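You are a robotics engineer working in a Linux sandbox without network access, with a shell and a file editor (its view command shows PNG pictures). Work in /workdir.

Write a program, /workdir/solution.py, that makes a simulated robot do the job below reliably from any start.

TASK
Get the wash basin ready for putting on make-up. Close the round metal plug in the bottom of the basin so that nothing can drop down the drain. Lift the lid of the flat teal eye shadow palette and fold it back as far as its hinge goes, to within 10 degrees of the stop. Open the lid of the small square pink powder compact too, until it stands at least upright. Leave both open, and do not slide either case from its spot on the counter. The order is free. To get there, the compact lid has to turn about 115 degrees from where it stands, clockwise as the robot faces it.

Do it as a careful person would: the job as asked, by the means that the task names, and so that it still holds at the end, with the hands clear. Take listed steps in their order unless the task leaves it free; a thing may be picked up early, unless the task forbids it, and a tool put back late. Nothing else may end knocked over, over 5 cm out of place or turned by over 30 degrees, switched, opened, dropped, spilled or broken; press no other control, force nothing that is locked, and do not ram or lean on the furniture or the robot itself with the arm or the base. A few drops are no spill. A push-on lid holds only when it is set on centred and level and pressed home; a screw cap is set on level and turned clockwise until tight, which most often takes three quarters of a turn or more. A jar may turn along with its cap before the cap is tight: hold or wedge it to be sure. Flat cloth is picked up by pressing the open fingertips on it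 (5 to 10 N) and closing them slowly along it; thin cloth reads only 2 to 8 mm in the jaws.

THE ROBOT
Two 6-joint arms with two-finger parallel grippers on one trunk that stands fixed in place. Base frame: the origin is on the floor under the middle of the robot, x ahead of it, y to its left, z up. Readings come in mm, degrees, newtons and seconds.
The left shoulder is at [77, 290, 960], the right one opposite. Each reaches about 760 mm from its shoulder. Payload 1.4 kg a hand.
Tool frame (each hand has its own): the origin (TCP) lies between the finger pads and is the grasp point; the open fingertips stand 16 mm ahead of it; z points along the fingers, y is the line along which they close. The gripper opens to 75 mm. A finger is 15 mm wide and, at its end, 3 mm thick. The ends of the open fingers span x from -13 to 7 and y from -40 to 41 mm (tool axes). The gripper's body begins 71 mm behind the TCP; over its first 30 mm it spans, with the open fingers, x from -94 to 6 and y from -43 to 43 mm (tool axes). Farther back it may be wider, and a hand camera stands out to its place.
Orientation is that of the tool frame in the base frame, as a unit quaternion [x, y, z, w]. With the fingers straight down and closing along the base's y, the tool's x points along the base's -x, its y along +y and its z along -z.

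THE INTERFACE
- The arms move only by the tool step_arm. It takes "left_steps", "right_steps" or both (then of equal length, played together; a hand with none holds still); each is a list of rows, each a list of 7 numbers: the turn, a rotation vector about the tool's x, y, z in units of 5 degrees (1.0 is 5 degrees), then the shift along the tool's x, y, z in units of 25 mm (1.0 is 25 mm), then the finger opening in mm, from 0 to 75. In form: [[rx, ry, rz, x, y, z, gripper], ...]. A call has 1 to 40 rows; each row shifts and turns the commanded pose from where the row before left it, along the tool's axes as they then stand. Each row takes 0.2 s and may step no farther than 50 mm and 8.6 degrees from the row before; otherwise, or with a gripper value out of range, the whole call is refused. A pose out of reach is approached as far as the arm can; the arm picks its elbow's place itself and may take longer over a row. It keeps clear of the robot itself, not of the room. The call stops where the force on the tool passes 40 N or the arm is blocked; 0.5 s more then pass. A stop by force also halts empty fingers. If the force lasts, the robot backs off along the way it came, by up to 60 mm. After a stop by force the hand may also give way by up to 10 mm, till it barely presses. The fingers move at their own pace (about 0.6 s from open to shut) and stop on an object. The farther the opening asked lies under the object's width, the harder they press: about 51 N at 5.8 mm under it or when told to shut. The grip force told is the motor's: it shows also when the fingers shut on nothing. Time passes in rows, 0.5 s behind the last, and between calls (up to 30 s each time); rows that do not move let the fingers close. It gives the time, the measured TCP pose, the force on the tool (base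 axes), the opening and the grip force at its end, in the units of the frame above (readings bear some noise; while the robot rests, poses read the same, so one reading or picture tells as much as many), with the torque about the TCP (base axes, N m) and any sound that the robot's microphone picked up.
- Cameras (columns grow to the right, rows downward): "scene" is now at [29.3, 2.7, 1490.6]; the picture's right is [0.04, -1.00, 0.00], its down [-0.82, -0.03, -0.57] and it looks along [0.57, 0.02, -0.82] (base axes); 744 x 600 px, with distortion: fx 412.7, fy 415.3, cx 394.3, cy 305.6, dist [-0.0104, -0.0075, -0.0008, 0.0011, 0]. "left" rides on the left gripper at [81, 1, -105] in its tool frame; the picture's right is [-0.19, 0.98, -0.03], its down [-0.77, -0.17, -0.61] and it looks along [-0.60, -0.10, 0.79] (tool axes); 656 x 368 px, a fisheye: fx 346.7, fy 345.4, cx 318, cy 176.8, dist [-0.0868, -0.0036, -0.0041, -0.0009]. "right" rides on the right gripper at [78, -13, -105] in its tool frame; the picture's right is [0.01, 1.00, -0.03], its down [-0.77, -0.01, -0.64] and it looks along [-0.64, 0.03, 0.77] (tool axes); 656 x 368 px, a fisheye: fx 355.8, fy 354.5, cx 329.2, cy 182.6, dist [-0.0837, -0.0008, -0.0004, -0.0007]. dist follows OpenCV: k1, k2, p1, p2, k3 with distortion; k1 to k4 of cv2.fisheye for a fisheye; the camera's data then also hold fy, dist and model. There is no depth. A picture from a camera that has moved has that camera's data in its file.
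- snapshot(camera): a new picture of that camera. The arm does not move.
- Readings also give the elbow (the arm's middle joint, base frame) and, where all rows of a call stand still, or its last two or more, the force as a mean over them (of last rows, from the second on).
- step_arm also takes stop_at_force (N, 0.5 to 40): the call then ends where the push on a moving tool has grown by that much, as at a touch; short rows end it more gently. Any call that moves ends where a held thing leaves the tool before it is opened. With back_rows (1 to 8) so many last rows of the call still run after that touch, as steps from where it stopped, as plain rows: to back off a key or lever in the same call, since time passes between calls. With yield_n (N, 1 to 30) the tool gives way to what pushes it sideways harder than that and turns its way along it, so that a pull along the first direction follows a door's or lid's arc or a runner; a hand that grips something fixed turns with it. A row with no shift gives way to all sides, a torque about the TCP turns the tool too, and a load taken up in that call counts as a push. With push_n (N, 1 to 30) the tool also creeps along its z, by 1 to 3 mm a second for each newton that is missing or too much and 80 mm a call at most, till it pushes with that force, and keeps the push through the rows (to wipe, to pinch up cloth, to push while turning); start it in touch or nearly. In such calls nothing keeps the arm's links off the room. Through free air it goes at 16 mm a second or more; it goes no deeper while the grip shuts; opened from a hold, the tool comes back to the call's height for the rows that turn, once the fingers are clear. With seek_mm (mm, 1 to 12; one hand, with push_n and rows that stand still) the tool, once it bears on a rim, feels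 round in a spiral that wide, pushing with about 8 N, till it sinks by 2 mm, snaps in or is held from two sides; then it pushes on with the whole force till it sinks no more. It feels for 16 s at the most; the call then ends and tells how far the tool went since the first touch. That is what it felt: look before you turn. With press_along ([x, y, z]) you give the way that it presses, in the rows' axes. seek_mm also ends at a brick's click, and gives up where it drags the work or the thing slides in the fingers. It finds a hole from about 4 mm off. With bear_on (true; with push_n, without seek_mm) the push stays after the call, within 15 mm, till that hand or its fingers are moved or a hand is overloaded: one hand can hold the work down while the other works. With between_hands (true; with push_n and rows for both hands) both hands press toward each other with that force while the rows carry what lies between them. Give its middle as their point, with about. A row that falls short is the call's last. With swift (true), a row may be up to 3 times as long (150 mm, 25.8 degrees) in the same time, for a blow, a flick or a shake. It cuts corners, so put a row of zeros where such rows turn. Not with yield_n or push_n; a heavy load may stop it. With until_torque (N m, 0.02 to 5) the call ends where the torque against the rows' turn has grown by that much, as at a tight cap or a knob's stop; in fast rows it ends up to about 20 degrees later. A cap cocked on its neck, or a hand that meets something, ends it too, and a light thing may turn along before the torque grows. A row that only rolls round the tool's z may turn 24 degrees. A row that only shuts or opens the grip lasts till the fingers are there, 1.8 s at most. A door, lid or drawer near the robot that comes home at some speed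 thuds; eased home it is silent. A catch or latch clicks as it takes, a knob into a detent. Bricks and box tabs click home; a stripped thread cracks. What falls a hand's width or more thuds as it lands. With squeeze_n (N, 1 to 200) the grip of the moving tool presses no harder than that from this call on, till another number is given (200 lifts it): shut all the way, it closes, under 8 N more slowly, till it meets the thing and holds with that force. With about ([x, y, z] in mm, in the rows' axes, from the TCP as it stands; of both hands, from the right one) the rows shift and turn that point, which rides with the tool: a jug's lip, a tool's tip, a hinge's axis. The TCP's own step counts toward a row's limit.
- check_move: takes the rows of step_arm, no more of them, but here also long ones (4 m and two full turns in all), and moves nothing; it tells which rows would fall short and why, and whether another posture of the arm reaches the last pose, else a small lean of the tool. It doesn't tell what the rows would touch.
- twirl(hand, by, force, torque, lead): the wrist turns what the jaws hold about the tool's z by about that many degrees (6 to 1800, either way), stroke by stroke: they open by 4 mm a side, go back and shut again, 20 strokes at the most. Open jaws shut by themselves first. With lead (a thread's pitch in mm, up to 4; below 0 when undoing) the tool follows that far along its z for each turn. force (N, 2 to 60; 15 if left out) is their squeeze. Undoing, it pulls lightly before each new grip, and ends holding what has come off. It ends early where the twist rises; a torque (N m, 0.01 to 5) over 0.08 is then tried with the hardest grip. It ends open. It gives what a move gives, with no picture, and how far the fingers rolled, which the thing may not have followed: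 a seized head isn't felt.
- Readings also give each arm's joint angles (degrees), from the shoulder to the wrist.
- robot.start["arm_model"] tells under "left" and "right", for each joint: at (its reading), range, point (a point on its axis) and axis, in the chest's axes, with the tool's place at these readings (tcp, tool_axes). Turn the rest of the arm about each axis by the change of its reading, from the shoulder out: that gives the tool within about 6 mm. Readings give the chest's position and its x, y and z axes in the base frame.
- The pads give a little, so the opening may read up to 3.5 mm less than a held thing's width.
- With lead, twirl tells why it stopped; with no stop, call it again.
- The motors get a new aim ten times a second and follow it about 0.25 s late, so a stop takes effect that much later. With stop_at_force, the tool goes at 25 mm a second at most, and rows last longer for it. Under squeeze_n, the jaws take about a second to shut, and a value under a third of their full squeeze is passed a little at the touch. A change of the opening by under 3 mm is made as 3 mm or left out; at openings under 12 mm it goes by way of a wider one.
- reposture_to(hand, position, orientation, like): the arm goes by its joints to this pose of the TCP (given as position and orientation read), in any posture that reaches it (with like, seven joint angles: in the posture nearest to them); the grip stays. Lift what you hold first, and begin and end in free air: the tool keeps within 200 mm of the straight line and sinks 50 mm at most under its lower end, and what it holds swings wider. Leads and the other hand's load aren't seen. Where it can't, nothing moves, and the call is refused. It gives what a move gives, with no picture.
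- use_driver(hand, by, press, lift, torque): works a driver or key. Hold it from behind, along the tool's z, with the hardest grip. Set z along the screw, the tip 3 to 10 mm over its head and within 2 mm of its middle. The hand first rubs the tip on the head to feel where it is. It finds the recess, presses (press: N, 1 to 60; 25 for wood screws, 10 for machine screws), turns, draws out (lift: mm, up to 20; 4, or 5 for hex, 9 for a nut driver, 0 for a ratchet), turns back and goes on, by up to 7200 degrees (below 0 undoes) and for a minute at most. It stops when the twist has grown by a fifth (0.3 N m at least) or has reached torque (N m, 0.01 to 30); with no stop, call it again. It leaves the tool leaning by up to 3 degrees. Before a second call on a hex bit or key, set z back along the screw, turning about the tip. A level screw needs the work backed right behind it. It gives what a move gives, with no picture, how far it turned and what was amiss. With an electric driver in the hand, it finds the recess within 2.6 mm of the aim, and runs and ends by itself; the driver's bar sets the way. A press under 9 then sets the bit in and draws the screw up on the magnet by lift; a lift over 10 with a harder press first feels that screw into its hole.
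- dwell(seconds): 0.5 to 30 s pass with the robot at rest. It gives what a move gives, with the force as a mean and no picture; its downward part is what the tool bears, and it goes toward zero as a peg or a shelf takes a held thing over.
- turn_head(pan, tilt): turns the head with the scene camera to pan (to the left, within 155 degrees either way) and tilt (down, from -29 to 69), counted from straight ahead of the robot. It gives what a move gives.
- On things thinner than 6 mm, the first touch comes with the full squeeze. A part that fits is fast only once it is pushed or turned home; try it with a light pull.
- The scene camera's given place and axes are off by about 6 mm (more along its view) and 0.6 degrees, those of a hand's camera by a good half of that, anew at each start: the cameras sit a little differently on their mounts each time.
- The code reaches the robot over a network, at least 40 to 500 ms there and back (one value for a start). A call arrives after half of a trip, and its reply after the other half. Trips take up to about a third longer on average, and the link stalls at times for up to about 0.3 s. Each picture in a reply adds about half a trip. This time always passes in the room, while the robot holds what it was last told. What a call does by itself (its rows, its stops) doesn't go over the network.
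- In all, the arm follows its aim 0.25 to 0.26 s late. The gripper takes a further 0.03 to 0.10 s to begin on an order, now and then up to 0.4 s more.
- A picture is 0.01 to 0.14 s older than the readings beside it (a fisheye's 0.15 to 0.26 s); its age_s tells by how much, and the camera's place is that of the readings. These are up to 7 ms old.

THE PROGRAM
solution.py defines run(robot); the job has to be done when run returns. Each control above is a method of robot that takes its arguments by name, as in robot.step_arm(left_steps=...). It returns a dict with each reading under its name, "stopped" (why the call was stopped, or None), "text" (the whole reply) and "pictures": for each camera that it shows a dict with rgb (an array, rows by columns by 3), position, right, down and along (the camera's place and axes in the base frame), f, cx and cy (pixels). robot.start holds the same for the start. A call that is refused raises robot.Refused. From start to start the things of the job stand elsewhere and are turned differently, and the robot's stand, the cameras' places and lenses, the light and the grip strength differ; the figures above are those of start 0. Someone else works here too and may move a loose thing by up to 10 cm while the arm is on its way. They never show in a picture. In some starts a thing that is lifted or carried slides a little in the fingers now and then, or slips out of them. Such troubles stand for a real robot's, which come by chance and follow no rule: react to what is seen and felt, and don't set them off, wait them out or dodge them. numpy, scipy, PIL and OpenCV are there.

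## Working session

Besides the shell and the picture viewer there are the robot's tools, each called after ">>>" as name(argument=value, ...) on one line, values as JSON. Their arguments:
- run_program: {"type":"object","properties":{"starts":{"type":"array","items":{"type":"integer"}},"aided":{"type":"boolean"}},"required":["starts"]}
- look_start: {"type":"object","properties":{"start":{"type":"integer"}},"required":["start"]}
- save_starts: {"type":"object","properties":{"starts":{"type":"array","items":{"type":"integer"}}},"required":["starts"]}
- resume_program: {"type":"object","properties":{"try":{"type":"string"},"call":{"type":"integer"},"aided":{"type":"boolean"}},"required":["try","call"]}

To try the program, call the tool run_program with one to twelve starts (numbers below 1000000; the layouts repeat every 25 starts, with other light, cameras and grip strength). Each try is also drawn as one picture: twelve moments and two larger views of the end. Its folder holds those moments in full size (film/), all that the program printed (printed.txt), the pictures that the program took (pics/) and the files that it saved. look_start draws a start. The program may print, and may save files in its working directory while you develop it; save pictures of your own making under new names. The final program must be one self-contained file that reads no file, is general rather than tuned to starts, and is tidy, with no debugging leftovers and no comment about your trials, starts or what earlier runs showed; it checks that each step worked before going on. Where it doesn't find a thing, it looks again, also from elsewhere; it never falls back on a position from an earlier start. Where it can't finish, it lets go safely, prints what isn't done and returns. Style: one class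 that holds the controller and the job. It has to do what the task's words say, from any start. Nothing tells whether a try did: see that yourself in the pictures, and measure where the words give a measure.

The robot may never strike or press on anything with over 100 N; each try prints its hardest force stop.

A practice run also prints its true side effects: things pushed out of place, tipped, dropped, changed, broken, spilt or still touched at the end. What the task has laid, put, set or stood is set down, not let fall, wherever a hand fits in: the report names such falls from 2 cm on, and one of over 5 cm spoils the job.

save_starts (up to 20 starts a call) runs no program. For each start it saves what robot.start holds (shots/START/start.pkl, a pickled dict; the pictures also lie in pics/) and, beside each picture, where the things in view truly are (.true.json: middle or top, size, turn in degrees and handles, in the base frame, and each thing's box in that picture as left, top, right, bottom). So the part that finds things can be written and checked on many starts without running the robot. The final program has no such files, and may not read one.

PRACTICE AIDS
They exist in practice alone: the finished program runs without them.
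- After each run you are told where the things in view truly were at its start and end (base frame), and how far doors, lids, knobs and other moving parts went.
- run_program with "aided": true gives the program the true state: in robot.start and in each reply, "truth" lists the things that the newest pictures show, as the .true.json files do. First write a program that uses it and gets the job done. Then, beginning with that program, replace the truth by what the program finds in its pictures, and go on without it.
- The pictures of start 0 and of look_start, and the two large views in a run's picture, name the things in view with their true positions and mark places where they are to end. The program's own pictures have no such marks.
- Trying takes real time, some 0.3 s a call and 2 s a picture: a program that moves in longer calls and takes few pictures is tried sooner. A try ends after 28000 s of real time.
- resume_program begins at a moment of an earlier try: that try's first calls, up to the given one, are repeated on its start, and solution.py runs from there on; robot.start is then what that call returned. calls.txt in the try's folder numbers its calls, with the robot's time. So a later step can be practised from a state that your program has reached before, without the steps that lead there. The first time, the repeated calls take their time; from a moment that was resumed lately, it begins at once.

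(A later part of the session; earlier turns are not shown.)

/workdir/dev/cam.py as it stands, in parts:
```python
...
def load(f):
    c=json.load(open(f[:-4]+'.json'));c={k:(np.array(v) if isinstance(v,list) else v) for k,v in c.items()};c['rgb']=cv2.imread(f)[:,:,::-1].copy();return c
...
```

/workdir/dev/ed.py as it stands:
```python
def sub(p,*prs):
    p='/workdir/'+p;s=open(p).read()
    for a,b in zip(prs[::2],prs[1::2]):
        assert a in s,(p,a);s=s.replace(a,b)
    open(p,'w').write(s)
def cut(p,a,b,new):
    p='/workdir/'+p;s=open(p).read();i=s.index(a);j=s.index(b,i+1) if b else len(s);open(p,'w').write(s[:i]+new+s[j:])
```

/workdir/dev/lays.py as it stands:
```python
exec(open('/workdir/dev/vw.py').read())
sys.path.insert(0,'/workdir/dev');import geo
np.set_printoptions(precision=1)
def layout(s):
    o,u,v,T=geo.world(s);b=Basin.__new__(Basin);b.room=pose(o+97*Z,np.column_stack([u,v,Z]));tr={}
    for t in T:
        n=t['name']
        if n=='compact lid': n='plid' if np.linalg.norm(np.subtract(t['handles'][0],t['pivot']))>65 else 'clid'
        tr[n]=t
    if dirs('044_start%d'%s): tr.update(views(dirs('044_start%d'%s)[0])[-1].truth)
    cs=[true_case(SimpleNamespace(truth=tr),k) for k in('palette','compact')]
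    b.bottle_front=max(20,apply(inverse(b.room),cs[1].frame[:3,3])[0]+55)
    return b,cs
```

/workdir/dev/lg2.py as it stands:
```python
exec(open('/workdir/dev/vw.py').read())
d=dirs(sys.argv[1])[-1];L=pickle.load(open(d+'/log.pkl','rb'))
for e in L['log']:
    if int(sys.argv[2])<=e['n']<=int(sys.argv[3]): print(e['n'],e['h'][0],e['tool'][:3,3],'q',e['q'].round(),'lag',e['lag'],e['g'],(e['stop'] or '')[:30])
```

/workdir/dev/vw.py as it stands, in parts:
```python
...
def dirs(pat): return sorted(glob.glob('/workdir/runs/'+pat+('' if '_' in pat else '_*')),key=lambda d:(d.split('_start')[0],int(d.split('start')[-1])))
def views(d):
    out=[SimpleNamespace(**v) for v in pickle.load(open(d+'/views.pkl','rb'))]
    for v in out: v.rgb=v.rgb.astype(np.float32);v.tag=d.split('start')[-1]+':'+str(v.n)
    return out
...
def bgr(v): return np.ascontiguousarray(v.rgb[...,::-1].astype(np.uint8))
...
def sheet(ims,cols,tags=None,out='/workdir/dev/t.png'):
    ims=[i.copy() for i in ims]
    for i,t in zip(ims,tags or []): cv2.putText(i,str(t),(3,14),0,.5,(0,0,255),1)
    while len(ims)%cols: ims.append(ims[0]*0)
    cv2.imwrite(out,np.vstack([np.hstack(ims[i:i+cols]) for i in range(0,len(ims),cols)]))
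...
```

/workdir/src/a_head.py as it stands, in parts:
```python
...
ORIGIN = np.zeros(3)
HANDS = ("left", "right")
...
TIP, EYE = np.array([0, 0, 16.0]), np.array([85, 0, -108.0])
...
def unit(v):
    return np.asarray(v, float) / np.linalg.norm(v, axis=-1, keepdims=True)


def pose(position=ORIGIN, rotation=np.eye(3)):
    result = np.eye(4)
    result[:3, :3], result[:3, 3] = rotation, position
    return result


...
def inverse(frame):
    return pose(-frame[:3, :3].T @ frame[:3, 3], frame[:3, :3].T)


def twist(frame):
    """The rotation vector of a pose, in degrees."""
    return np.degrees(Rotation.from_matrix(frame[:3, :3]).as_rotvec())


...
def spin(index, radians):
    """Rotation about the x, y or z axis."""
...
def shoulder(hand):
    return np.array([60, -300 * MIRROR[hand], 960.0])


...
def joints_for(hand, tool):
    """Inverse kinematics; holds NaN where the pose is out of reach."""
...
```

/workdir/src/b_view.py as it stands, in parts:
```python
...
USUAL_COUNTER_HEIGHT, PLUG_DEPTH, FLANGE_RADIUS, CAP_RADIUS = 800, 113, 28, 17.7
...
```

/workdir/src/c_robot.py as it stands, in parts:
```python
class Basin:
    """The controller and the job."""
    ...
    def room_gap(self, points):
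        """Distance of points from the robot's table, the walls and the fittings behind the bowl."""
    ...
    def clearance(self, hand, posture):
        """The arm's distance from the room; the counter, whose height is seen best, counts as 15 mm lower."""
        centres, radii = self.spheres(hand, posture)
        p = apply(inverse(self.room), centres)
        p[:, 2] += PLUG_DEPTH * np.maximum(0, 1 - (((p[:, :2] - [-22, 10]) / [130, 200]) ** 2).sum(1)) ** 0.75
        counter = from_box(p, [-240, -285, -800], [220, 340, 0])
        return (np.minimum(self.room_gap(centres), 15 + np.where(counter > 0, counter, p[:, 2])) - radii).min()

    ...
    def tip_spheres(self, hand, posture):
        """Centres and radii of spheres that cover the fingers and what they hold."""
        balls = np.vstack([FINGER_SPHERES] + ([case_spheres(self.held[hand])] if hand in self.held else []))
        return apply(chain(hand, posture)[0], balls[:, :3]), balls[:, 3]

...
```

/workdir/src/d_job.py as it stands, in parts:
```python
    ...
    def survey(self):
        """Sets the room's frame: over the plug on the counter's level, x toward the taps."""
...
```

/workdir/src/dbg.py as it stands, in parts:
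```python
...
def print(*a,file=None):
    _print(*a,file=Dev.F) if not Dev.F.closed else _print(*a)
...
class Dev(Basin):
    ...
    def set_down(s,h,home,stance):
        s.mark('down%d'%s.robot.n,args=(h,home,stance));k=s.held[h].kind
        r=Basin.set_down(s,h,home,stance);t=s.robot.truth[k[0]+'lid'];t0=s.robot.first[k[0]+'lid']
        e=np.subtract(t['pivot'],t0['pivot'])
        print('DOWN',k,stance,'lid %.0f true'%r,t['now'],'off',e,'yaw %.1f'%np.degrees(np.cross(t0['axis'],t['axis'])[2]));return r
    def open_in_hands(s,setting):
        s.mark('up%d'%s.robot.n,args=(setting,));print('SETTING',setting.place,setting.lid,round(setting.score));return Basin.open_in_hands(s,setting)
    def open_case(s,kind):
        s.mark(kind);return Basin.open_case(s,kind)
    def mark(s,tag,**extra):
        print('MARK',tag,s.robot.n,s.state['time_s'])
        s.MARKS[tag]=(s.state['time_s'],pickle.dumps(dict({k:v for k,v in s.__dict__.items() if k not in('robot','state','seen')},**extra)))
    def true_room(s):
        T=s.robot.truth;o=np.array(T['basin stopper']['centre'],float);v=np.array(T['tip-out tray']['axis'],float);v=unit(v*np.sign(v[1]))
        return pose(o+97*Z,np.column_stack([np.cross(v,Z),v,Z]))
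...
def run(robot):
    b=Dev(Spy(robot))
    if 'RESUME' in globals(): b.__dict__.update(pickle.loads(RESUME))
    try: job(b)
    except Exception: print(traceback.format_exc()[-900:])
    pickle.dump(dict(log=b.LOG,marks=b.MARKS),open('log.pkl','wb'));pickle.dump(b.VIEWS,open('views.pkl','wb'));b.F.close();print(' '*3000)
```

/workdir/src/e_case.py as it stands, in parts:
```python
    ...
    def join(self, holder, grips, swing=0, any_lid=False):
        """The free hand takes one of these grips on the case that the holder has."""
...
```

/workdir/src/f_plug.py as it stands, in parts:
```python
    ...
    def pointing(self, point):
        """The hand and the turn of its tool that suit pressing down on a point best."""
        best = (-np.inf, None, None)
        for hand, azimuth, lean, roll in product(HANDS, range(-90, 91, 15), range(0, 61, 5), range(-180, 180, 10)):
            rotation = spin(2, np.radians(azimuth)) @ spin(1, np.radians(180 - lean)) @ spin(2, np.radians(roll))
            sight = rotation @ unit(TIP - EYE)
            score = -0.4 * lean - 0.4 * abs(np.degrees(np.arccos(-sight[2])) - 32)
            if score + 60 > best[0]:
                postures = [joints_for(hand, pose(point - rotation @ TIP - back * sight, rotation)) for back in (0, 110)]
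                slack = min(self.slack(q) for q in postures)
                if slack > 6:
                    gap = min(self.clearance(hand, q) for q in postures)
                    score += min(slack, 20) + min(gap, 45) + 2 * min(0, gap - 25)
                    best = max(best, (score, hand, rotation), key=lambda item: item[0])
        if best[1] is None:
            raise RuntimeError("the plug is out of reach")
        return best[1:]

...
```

```bash
cd /workdir && python - <<'E'
import sys;sys.path.insert(0,'dev')
from ed import *
sub('src/dbg.py',"'lid %.0f true'%r","'lid %.0f true'%s.lids[k]","traceback.format_exc()[-900:]","''.join(l for l in traceback.format_exc().splitlines(True)[-9:] if '^^' not in l)",
"    def open_case(s,kind):","""    def survey(s):
        Basin.survey(s)
        if 'tip-out tray' in s.robot.truth: e=inverse(s.true_room())@s.room;print('ROOM',e[:3,3],twist(e)[2].round(1))
        s.mark('plug')
    def open_case(s,kind):""")
E
python - <<'E'
exec(open('/workdir/dev/vw.py').read())
ims=[];tags=[]
for d in dirs('068'):
    L=pickle.load(open(d+'/log.pkl','rb'));V=views(d);T=V[0].truth
    if 'compact' in L['marks']:
        room=pickle.loads(L['marks']['compact'][1])['room'];v=np.array(T['tip-out tray']['axis'],float);v=unit(v*np.sign(v[1]))
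        print(d[-8:],room[:3,3]-T['basin stopper']['centre']-97*Z,np.degrees(np.cross(v,room[:3,1])[2]))
    if d[-1] in '2467':
        for v in [v for v in V if v.fisheye][:3]: ims.append(cv2.resize(bgr(v),(492,276)));tags.append(v.tag)
sheet(ims,3,tags)
E
python dev/lg2.py 068_start2 3 14;python dev/lg2.py 068_start4 3 9;python dev/lg2.py 068_start6 3 28;python dev/lg2.py 068_start7 3 30
```

```text
8_start0 [-7.3  9.6  3. ] -0.2894056318649455
8_start2 [-4.8 -5.9 -8. ] -0.2105926633277191
8_start4 [ 8.5  9.3 -7. ] 0.03915173843651361
8_start6 [10.1 -8.9  0. ] -0.1375946416341736
_start10 [-0.2  6.6 -5. ] 0.6135272074890722
4 l [ 352.2  181.9 1358.5] q [ 11. -32.  97.  11.  70.   0.] lag [ 0.6 -0.   0.3 -0.5  0.4 -0.5] 75.0 
5 r [ 352.7 -180.  1357.3] q [ 12. -32.  97.  10.  70.   0.] lag [ 0.  -0.  -0.2 -0.1 -0.1 -0.4] 75.0 
6 l [658.7 147.2 839.6] q [ 12.  63.  46.  46.  95. 100.] lag [-0.1  0.7 -0.2  0.2  0.   0.2] 75.0 
8 l [654.1 142.8 797.8] q [ 12.  65.  51.  39.  95. 101.] lag [ 0.1  0.   0.3 -0.3  0.2  0.4] 75.0 
9 l [654.1 142.8 797.7] q [ 12.  65.  51.  39.  95. 101.] lag [ 0.1  0.   0.6 -0.7  0.2  0.4] 75.0 
11 l [654.1 142.8 797.7] q [ 12.  65.  51.  39.  95. 101.] lag [ 0.1  0.   0.6 -0.7  0.2  0.4] 75.0 
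12 l [653.6 142.1 859.6] q [ 12.  63.  41.  52.  95. 101.] lag [ 0.1 -1.1  1.  -0.6  0.2  0.4] 75.0 
13 l [ 351.5  180.7 1358.7] q [ 12. -32.  97.  10.  70.   1.] lag [ 0.2  0.1  0.2 -0.4  0.  -0.6] 75.0 
14 r [ 352.7 -180.1 1357.3] q [ 12. -32.  97.  10.  70.   0.] lag [-0.  -0.  -0.2 -0.1 -0.2 -0.4] 75.0 
4 l [ 352.4  178.6 1357.7] q [ 13. -32.  96.  11.  71.   0.] lag [-0.6 -0.3  0.6 -1.1 -0.9 -0.2] 75.0 
5 r [ 353.9 -181.1 1357.2] q [ 12. -32.  97.  11.  70.   0.] lag [ 0.5 -0.4  0.4 -0.7  0.3 -0. ] 75.0 
6 l [559.4  -9.8 866.1] q [27. 57. 51. 49. 88. 85.] lag [-0.  -0.   0.1 -0.1 -0.   0. ] 75.0 stopped in row 21 (left hand):
7 l [559.4  -9.8 866. ] q [27. 57. 51. 49. 88. 85.] lag [-0.  -0.   0.1 -0.1 -0.   0. ] 75.0 
8 l [ 350.2  178.3 1361.2] q [ 13. -32.  96.  11.  71.  -0.] lag [-0.9 -0.2  1.  -1.2 -1.   0.1] 75.0 
9 r [ 354.1 -181.5 1357.1] q [ 11. -32.  97.  11.  70.  -0.] lag [ 0.5 -0.4  0.4 -0.7  0.3  0. ] 75.0 
4 l [ 355.4  182.1 1352.2] q [ 11. -32.  98.  10.  69.  -0.] lag [ 0.8 -0.1 -0.6 -0.4  0.7  0.3] 75.0 
5 r [ 353.1 -179.4 1358.1] q [ 12. -32.  97.  10.  70.   0.] lag [-0.1 -0.3  0.3 -0.4 -0.3 -0.3] 75.0 
6 l [531.7 285.9 861.8] q [ -5.  29. 102.  26.  87.  94.] lag [-0.6  2.5  0.4  0.6  1.6  0.8] 75.0 
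8 l [532.3 282.7 853.8] q [ -6.  29. 104.  22.  83.  95.] lag [ 0.3  6.2  2.1 -2.7  5.9  1.9] 74.3 
9 l [561.2 274.3 847.5] q [ -4.  32. 105.  12.  86.  97.] lag [-0.4  5.   2.8  4.9  5.   0.8] 75.0 
11 l [557.2 278.6 838.3] q [ -7.  35. 104.  10.  75.  89.] lag [-2.6  8.6  3.3  6.7 13.3  2.8] 75.0 
12 l [557.2 278.4 838.7] q [ -8.  35. 104.   9.  72.  90.] lag [-2.6  8.   3.5  7.4 16.9  3.8] 75.0 
13 l [557.2 278.4 838.7] q [ -8.  35. 104.   9.  72.  90.] lag [-2.6  8.   3.5  7.4 16.9  3.8] 75.0 
15 l [557.2 278.4 838.7] q [ -8.  35. 104.   9.  72.  90.] lag [-2.6  8.   3.5  7.4 16.9  3.8] 75.0 
16 l [556.2 279.1 850.7] q [ -7.  34. 100.  19.  77.  92.] lag [-3.9  1.   2.8 11.1 11.7  2. ] 75.0 
17 l [ 364.   177.6 1347.5] q [ 12. -30.  97.  11.  71.   0.] lag [-0.2 -1.7  0.  -0.7 -0.6 -0.1] 75.0 
18 r [ 353.  -179.4 1358.2] q [ 12. -32.  97.  10.  70.   0.] lag [-0.1 -0.3  0.4 -0.4 -0.3 -0.3] 75.0 
19 l [532.5 284.  859.8] q [ -5.  29. 101.  26.  86.  94.] lag [-0.8  1.9  0.9  0.4  1.7  0.8] 74.8 
21 l [533.4 283.3 851.8] q [ -5.  30. 104.  21.  84.  94.] lag [ 0.1  6.1  2.3 -2.   5.6  2. ] 74.3 
22 l [533.6 276.1 857.5] q [ -5.  29. 105.  21.  82.  95.] lag [ 0.  -0.   0.1 -0.  -0.   0. ] 75.0 stopped in row 6 (left hand): 
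23 l [533.7 276.3 857.5] q [ -5.  29. 105.  21.  82.  95.] lag [-0.  -0.   0.1 -0.  -0.2  0. ] 75.0 
24 l [526.5 281.9 910.5] q [-6. 23. 99. 33. 83. 95.] lag [-0.4 -1.7 -0.8  1.3 -1.  -0.8] 75.0 
25 l [ 358.6  171.9 1349.6] q [ 16. -31.  98.  10.  75.  -2.] lag [-3.6 -0.6 -1.1  0.3 -4.6  1.8] 75.0 
26 r [ 353.7 -179.  1357.5] q [ 12. -32.  97.  11.  70.   0.] lag [-0.2 -0.4  0.4 -0.6 -0.2 -0.4] 75.0 
27 l [533.5 285.3 860.9] q [ -4.  29. 102.  25.  88.  89.] lag [ 0.   0.  -0.1  0.  -0.   0. ] 75.0 stopped in row 21 (left hand):
28 l [533.5 285.2 860.8] q [ -4.  29. 102.  25.  88.  89.] lag [ 0.   0.  -0.1  0.  -0.   0. ] 75.0 
4 l [ 352.8  179.7 1358.6] q [ 12. -32.  96.  11.  70.   0.] lag [-0.  -0.4  0.8 -1.  -0.1 -0.2] 75.1 
5 r [ 351.1 -180.2 1357.8] q [ 12. -32.  97.  10.  71.   1.] lag [-0.3  0.3 -0.2 -0.3 -0.7 -0.6] 75.1 
6 l [505.  -80.5 843.7] q [35. 60. 50. 50. 86. 91.] lag [ 0.2  1.2 -1.3  0.9  0.3  0.3] 75.1 
8 l [500.  -85.1 804.6] q [36. 62. 54. 44. 87. 92.] lag [ 0.1  0.3 -0.2  0.2  0.1 -0. ] 75.1 
9 l [499.  -84.3 802.6] q [36. 62. 54. 44. 87. 92.] lag [ 0.1  0.3 -0.2  0.1  0.2 -0. ] 75.1 
11 l [509.6 -81.8 781.1] q [35. 72. 40. 51. 85. 88.] lag [-0.5  2.5 -0.2 -5.1  1.8  1.7] 74.5 
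12 l [510.1 -82.3 780.3] q [35. 72. 39. 52. 85. 88.] lag [-0.5  3.4  1.1 -8.8  4.2  3.5] 73.7 
13 l [510.1 -82.3 780.3] q [35. 72. 39. 52. 85. 88.] lag [-0.5  3.4  1.1 -8.8  4.2  3.5] 73.7 
15 l [533.2 -81.9 748.9] q [34. 76. 40. 44. 88. 92.] lag [-0.2  0.2 -0.2 -0.5  0.6  0.3] 0.0 
16 l [557.4 -66.1 741.9] q [31. 85. 23. 52. 86. 87.] lag [-0.2  0.3  0.2 -0.2 -0.4 -0.2] 0.0 
17 l [552.7 -65.1 734.5] q [31. 85. 24. 51. 85. 87.] lag [-0.1  0.3 -0.4  0.5 -0.3 -0. ] 0.0 
18 l [553.  -66.2 740. ] q [31. 85. 23. 52. 85. 87.] lag [-0.1  0.3  0.2 -0.1 -0.4 -0. ] 0.0 
19 l [553.  -67.4 726.6] q [31. 87. 22. 51. 85. 87.] lag [-0.1  0.1  0.7 -0.4 -0.3 -0. ] 0.0 
20 l [551.  -66.2 716.5] q [31. 87. 24. 50. 85. 87.] lag [-0.1 -0.3  1.1 -0.2 -0.2 -0. ] 0.0 
21 l [551.6 -66.6 710.7] q [31. 87. 26. 47. 85. 87.] lag [-0.1 -0.1  0.2  0.4 -0.1 -0. ] 0.0 
22 l [552.8 -67.1 712.1] q [31. 87. 26. 47. 85. 87.] lag [-0.1 -0.1  1.7 -1.1  0.1 -0. ] 0.0 
23 l [549.8 -65.9 735.5] q [31. 84. 26. 50. 85. 87.] lag [-0.  -1.3  0.4  0.1  0.  -0. ] 0.0 
24 l [527.5 -78.5 770.1] q [34. 73. 41. 46. 86. 89.] lag [ 0.3 -0.3  0.6 -0.4  0.6  0.4] 0.0 
25 l [527.  -78.1 765.2] q [34. 73. 42. 45. 86. 90.] lag [ 0.1 -0.3  0.1 -0.1  0.2 -0. ] 0.0 
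26 l [521.1 -72.9 762.3] q [34. 73. 42. 47. 86. 89.] lag [ 0.2 -0.3  0.1 -2.   0.2  0.2] 74.8 
28 l [526.9 -76.9 765.7] q [34. 73. 42. 46. 86. 89.] lag [ 0.2 -0.2  0.2 -0.4  0.2  0.2] 0.0 
29 l [553.7 -70.2 744.1] q [32. 84. 24. 51. 86. 88.] lag [-0.2  0.   0.6 -0.4 -0.4 -0.2] 0.0 
30 l [546.8 -65.8 728. ] q [32. 84. 27. 50. 86. 87.] lag [-0.2 -0.2 -1.   0.7 -0.5 -0.2] 0.0 
```

View /workdir/dev/t.png

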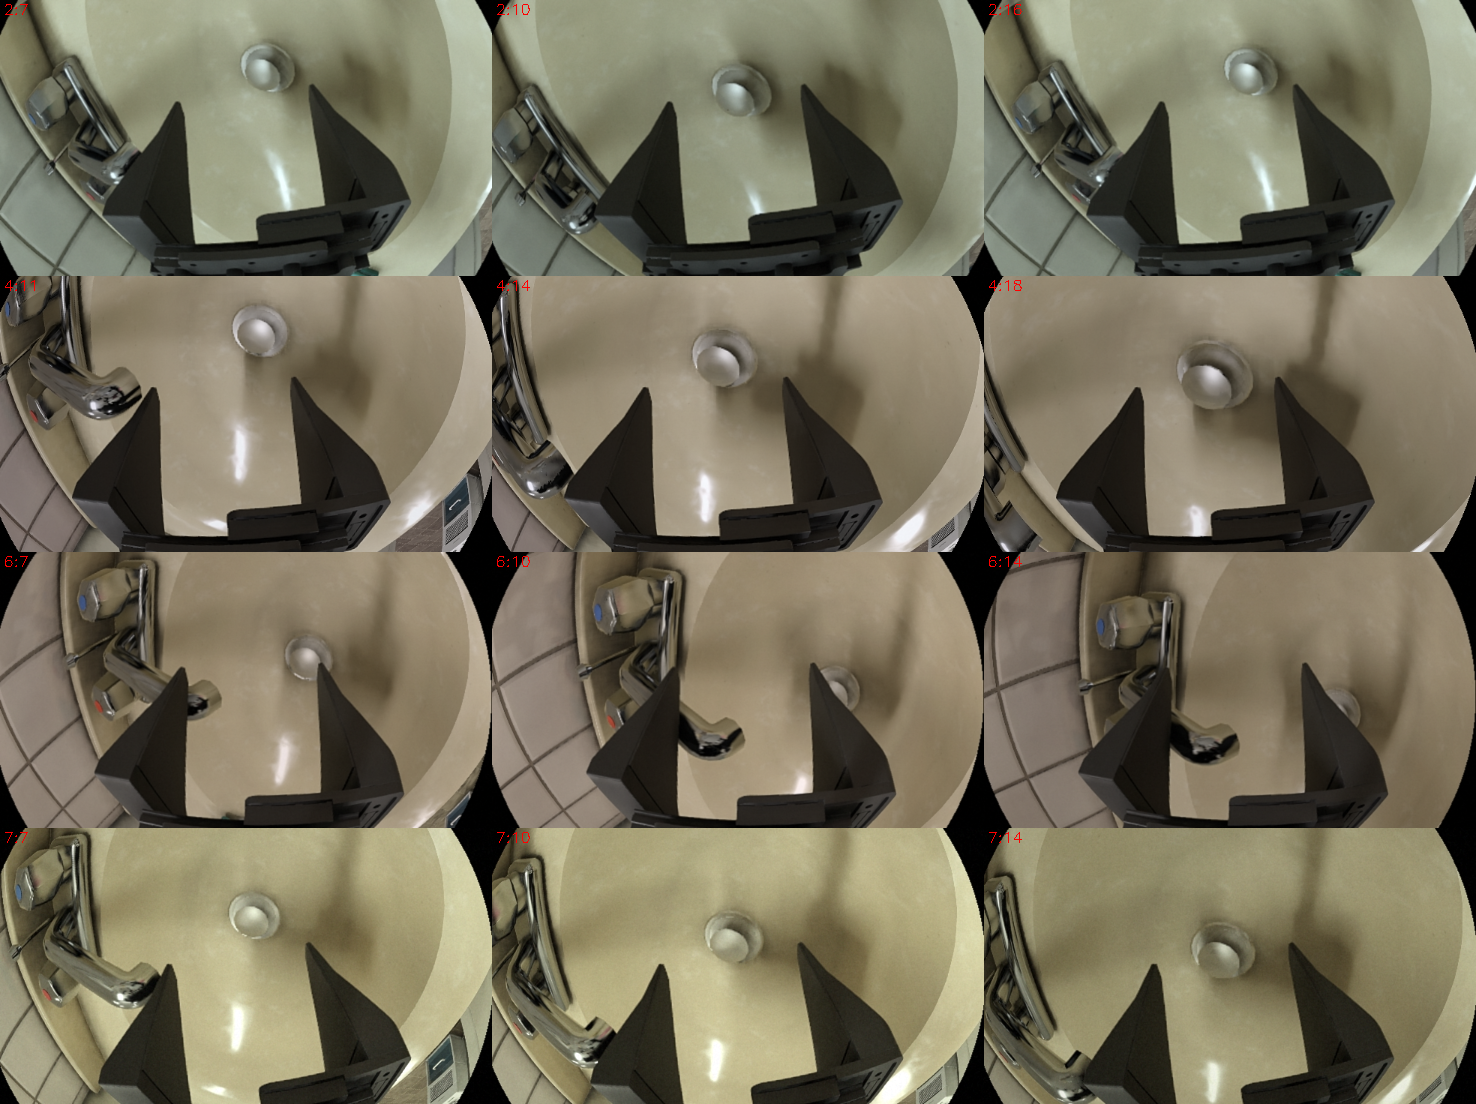

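```bash
cd /workdir && python - <<'E'
import sys;sys.path.insert(0,'dev')
from ed import *
cut('src/f_plug.py','        for hand, azimuth','        if best[1] is None','''        for lean, hand, azimuth, roll in product(range(50, 19, -5), HANDS, range(-90, 91, 15), range(-180, 180, 10)):
            rotation = spin(2, np.radians(azimuth)) @ spin(1, np.radians(180 - lean)) @ spin(2, np.radians(roll))
            sight = rotation @ unit(TIP - EYE)
            score = -0.4 * lean - 0.6 * abs(np.degrees(np.arccos(-sight[2])) - 32)
            if score + 85 > best[0]:
                shifts = (40 * unit(point - shoulder(hand)) - 25 * Z, ORIGIN, 25 * Z - 45 * sight, 80 * Z - 70 * sight)
                postures = [joints_for(hand, pose(point - rotation @ TIP + shift, rotation)) for shift in shifts]
                slack = min(self.slack(q) for q in postures)
                if slack > 3:
                    fingers = [self.tip_spheres(hand, q) for q in postures[1:]]
                    gap = min([self.clearance(hand, q) for q in postures[1:]] + [(self.room_gap(c) - r).min() for c, r in fingers])
                    score += min(slack, 25) + min(gap, 60) + 2 * min(0, gap - 35)
                    best = max(best, (score, hand, rotation), key=lambda item: item[0])
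''')
E
cat > dev/p1.py <<'E'
exec(open('/workdir/dev/lays.py').read())
import time
for s in range(25):
    b,cs=layout(s);b.held={};p=b.room[:3,3]-PLUG_DEPTH*Z;t=time.time()
    try: h,R=b.pointing(p)
    except RuntimeError: print(s,'none',p);continue
    sight=R@unit(TIP-EYE);Q=[joints_for(h,pose(p-R@TIP+x,R)) for x in (ORIGIN,25*Z-45*sight,80*Z-70*sight)]
    print(s,h[0],p,'lean %.0f sight %.0f'%tuple(np.degrees(np.arccos([-R[2,2],-sight[2]]))),Q[0].round(),'gap %.0f'%min(b.clearance(h,q) for q in Q),'fing %.0f'%min((b.room_gap(c)-r).min() for c,r in [b.tip_spheres(h,q) for q in Q]),'%.1fs'%(time.time()-t))
E
python dev/p1.py; python dev/lg2.py 068_start7 31 58 | tail -22; python dev/lg2.py 068_start2 36 60; grep -A12 'MARK compact' runs/068_start2/track.txt | head -14
```

```text
0 r [ 588. -122.  684.] lean 30 sight 60 [ 24.  67.  69.  15. 102. -19.] gap 25 fing 27 2.4s
1 l [518. 348. 686.] lean 20 sight 36 [-13.  51. 107.   3.  86.  88.] gap 32 fing 28 3.3s
2 l [694. 194. 695.] lean 40 sight 59 [ 10.  72.  64.   5.  77. -86.] gap 11 fing 41 1.5s
3 none [691. -33. 679.]
4 l [586.  -1. 694.] lean 25 sight 42 [  32.   71.   62.   23.   85. -102.] gap 26 fing 37 2.3s
5 r [613. -42. 685.] lean 35 sight 56 [ 28.  71.  66.  16. 113. 107.] gap 14 fing 46 1.8s
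6 l [532. 342. 687.] lean 25 sight 48 [ -9.  50. 107.  -2.  92.  75.] gap 31 fing 35 3.1s
7 r [560. -61. 677.] lean 30 sight 60 [ 31.  69.  67.  18. 105. -12.] gap 25 fing 27 2.7s
8 l [593.  -1. 690.] lean 30 sight 48 [ 32.  70.  65.  15.  83. -92.] gap 21 fing 46 2.1s
9 r [623. -96. 685.] lean 40 sight 63 [ 28.  72.  67.   5. 107. -38.] gap 13 fing 29 1.8s
10 r [619. -71. 692.] lean 35 sight 56 [ 25.  68.  71.  13. 112. 104.] gap 11 fing 45 1.8s
11 l [495. 409. 690.] lean 25 sight 48 [-20.  48. 112.  -5.  88.  65.] gap 31 fing 37 3.2s
12 l [627.  -5. 686.] lean 40 sight 55 [ 29.  74.  66.   2.  80. -92.] gap 6 fing 55 1.6s
13 l [592. -40. 688.] lean 35 sight 52 [ 35.  73.  64.   9.  84. -88.] gap 13 fing 49 2.2s
14 l [608. -11. 696.] lean 35 sight 52 [ 31.  71.  65.  10.  82. -91.] gap 13 fing 50 2.0s
15 r [ 636. -109.  686.] lean 40 sight 63 [ 26.  73.  64.   6. 106. -40.] gap 13 fing 32 1.8s
16 r [576. -60. 694.] lean 30 sight 58 [ 31.  71.  60.  23. 105. -22.] gap 30 fing 30 2.5s
17 l [489. 391. 689.] lean 20 sight 36 [-20.  48. 111.   2.  83.  81.] gap 29 fing 29 3.3s
18 l [552. -23. 694.] lean 25 sight 48 [ 34.  68.  65.  24.  79. -94.] gap 31 fing 37 3.0s
19 l [610. -15. 680.] lean 35 sight 52 [ 32.  74.  62.   9.  82. -91.] gap 13 fing 49 1.9s
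20 r [558. -75. 679.] lean 30 sight 58 [ 31.  67.  71.  15. 105. -23.] gap 30 fing 28 2.7s
21 l [555. 357. 683.] lean 20 sight 33 [-15.  59.  90.  14.  80.  81.] gap 30 fing 29 2.9s
22 l [503. 380. 684.] lean 20 sight 33 [-20.  52. 104.   7.  79.  76.] gap 29 fing 28 3.1s
23 none [700.  42. 693.]
24 r [623. -31. 690.] lean 30 sight 40 [ 23.  72.  64.  14.  94. 107.] gap 7 fing 39 1.7s
33 l [547.1 -66.2 709.9] q [31. 86. 28. 47. 85. 87.] lag [ 0.   0.4 -1.9  1.4  0.  -0.1] 0.0 
34 l [554.4 -71.  723.1] q [32. 86. 25. 48. 85. 87.] lag [ 0.   0.1  1.4 -0.6 -0.1 -0.2] 0.0 
35 l [550.9 -69.5 703.3] q [32. 90. 21. 49. 85. 87.] lag [ 0.  -0.1  1.5 -0.6  0.2 -0.1] 0.0 
36 l [551.3 -70.5 702.6] q [31. 91. 20. 49. 85. 87.] lag [ 0.   0.9  1.3 -1.   0.8  0. ] 0.0 
37 l [560.3 -74.9 709.4] q [31. 91. 19. 48. 85. 88.] lag [ 0.   1.   2.   0.7  0.4 -0.4] 74.8 
38 l [544.9 -65.1 746.3] q [31. 86. 19. 58. 85. 88.] lag [ 0.1 -3.6  5.  -2.8  0.4 -0.2] 75.1 
39 l [ 354.6  181.  1352. ] q [ 11. -32.  98.  10.  69.   1.] lag [ 0.7  0.1 -0.9 -0.1  0.7 -0.5] 75.1 
40 r [ 351.1 -180.2 1357.8] q [ 12. -32.  97.  10.  71.   1.] lag [-0.2  0.3 -0.2 -0.3 -0.7 -0.6] 75.1 
41 l [506.3 -80.  843. ] q [35. 60. 49. 50. 86. 91.] lag [ 0.3  0.9 -0.9  0.8  0.2  0.4] 75.1 
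43 l [500.1 -85.2 804.2] q [36. 62. 54. 44. 87. 92.] lag [ 0.3 -0.   0.2  0.1  0.3  0.1] 75.1 
44 l [497.3 -83.2 801.2] q [36. 62. 54. 44. 87. 92.] lag [ 0.3 -0.   0.  -0.2  0.4  0.2] 75.1 
46 l [511.  -81.4 785.9] q [34. 72. 38. 53. 84. 87.] lag [-0.5  2.3  0.7 -6.2  2.3  2. ] 74.2 
47 l [510.7 -81.6 782. ] q [34. 72. 39. 52. 84. 88.] lag [-0.7  4.   1.4 -8.2  4.8  3.5] 74.0 
48 l [510.8 -81.6 782.2] q [34. 72. 39. 52. 84. 88.] lag [-0.7  4.   1.4 -8.2  4.8  3.5] 74.0 
50 l [536.  -76.3 751.7] q [33. 75. 40. 44. 87. 91.] lag [-0.   1.   0.1 -0.5  0.8  0.6] 0.0 
51 l [551.7 -61.2 715.8] q [31. 89. 20. 53. 86. 87.] lag [-0.1 -0.4 -1.1  0.7 -0.3 -0.1] 0.0 
52 l [553.9 -65.2 737.4] q [31. 86. 22. 52. 85. 87.] lag [ 0.   1.3 -3.9  1.9 -0.1 -0. ] 0.0 
53 l [556.4 -67.4 741.9] q [31. 87. 19. 54. 85. 87.] lag [-0.  -0.   1.2 -0.5 -0.2 -0.1] 0.0 
54 l [553.2 -65.  720.1] q [31. 89. 19. 52. 85. 87.] lag [ 0.   0.2  0.2 -0.2 -0.   0. ] 0.0 
55 l [552.9 -64.6 714.8] q [31. 89. 20. 51. 85. 87.] lag [ 0.   0.2  0.5 -0.3 -0.   0. ] 0.0 
56 l [552.1 -64.4 713.3] q [31. 88. 22. 50. 85. 87.] lag [-0.   1.1 -1.7  1.   0.   0. ] 75.1 
57 l [550.3 -63.  772.1] q [31. 83. 20. 59. 85. 87.] lag [0.  nan nan nan 0.1 0.1] 75.1 
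37 r [ 349.7 -179.7 1358.9] q [ 12. -32.  98.  10.  69.   0.] lag [ 0.3  0.5 -0.5  0.4  0.6 -0.4] 75.0 
39 r [506.4 -68.  900.3] q [ 28.  53.  44.  70. 101.  43.] lag [ 0.3 -0.6  2.1 -0.7  0.6  0.3] 75.0 
42 l [ 351.7  179.  1356.9] q [ 12. -32.  98.  10.  71.   0.] lag [-0.4  0.3 -0.7  0.3 -0.6 -0.2] 75.0 
43 r [506.3 -67.9 900.1] q [ 28.  53.  44.  70. 101.  43.] lag [ 0.3 -0.6  1.5 -0.7  0.6  0.3] 75.0 
44 r [475.5 -61.3 951.3] q [ 30.  50.  39.  81. 101.  45.] lag [ 0.4 -0.9 -0.7  0.4  0.7  0.5] 75.0 
45 r [ 353.7 -178.7 1360.3] q [ 12. -31.  96.  10.  70.   1.] lag [-0.1 -0.5  0.6 -0.1 -0.1 -0.5] 75.0 
47 r [521.7 -34.1 901.8] q [18. 59. 41. 75. 66. 99.] lag [ 0.3  0.9 -1.5  1.  -0.5  0.3] 75.0 
50 r [ 352.2 -180.  1359.4] q [ 12. -32.  97.  10.  69.   0.] lag [ 0.4 -0.2  0.4 -0.3  0.6 -0.5] 75.0 
52 r [503.1 -68.8 898.3] q [ 28.  52.  47.  69. 101.  43.] lag [ 0.1  0.5 -0.4  0.5  0.2 -0. ] 75.0 
55 l [ 351.7  179.1 1356.9] q [ 12. -32.  98.  10.  71.   0.] lag [-0.4  0.3 -0.7  0.3 -0.6 -0.2] 75.0 
56 r [503.  -68.7 898.1] q [ 28.  52.  47.  69. 101.  43.] lag [ 0.1  0.5 -0.4  0.5  0.2 -0. ] 75.0 
57 r [473.3 -60.6 947. ] q [ 30.  50.  40.  80. 101.  45.] lag [ 0.1 -0.8 -1.3  1.   0.5  0.2] 75.0 
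58 r [ 353.  -180.6 1358.3] q [ 12. -32.  97.  10.  70.   1.] lag [ 0.4 -0.  -0.4  0.4  0.2 -0.5] 75.0 
60 r [520.8 -33.2 901.9] q [18. 60. 40. 76. 66. 99.] lag [ 0.2  0.4 -0.4  0.  -0.5  0.5] 75.0 
MARK compact 32 66.3
36 r sup 0.97 k1.034 L0 [48.7 26.1 91. ] y [-22  52 -11] 75.0 -0.0
TAKE compact right [0.  0.  7.2] [  0.   27.6 -96.1] score 23
41 r sup 1.00 k1.034 L0 [ -6.1 -22.6  77.8] y [57 -1 -8] 75.0 -0.0
Trying again: opening the compact, as a pose is out of reach.
MARK compact 45 92.0
49 r sup 0.97 k1.035 L0 [49.8 21.3 81.1] y [-22  52 -11] 75.0 -0.0
TAKE compact right [0.  0.  7.2] [  0.   27.6 -96.1] score 23
54 r sup 1.00 k1.035 L0 [ -4.3 -22.5  80.7] y [57  2 -3] 75.0 -0.0
Trying again: opening the compact, as a pose is out of reach.
MARK compact 58 117.8
62 r sup 0.95 k1.035 L0 [50.7 20.9 79.3] y [-22  52 -10] 75.0 -0.0
TAKE compact right [0.  0.  7.2] [  0.   27.6 -96.1] score 23
67 r sup 1.00 k1.035 L0 [ -3.4 -22.5  77.8] y [57  2 -3] 75.0 -0.0
```

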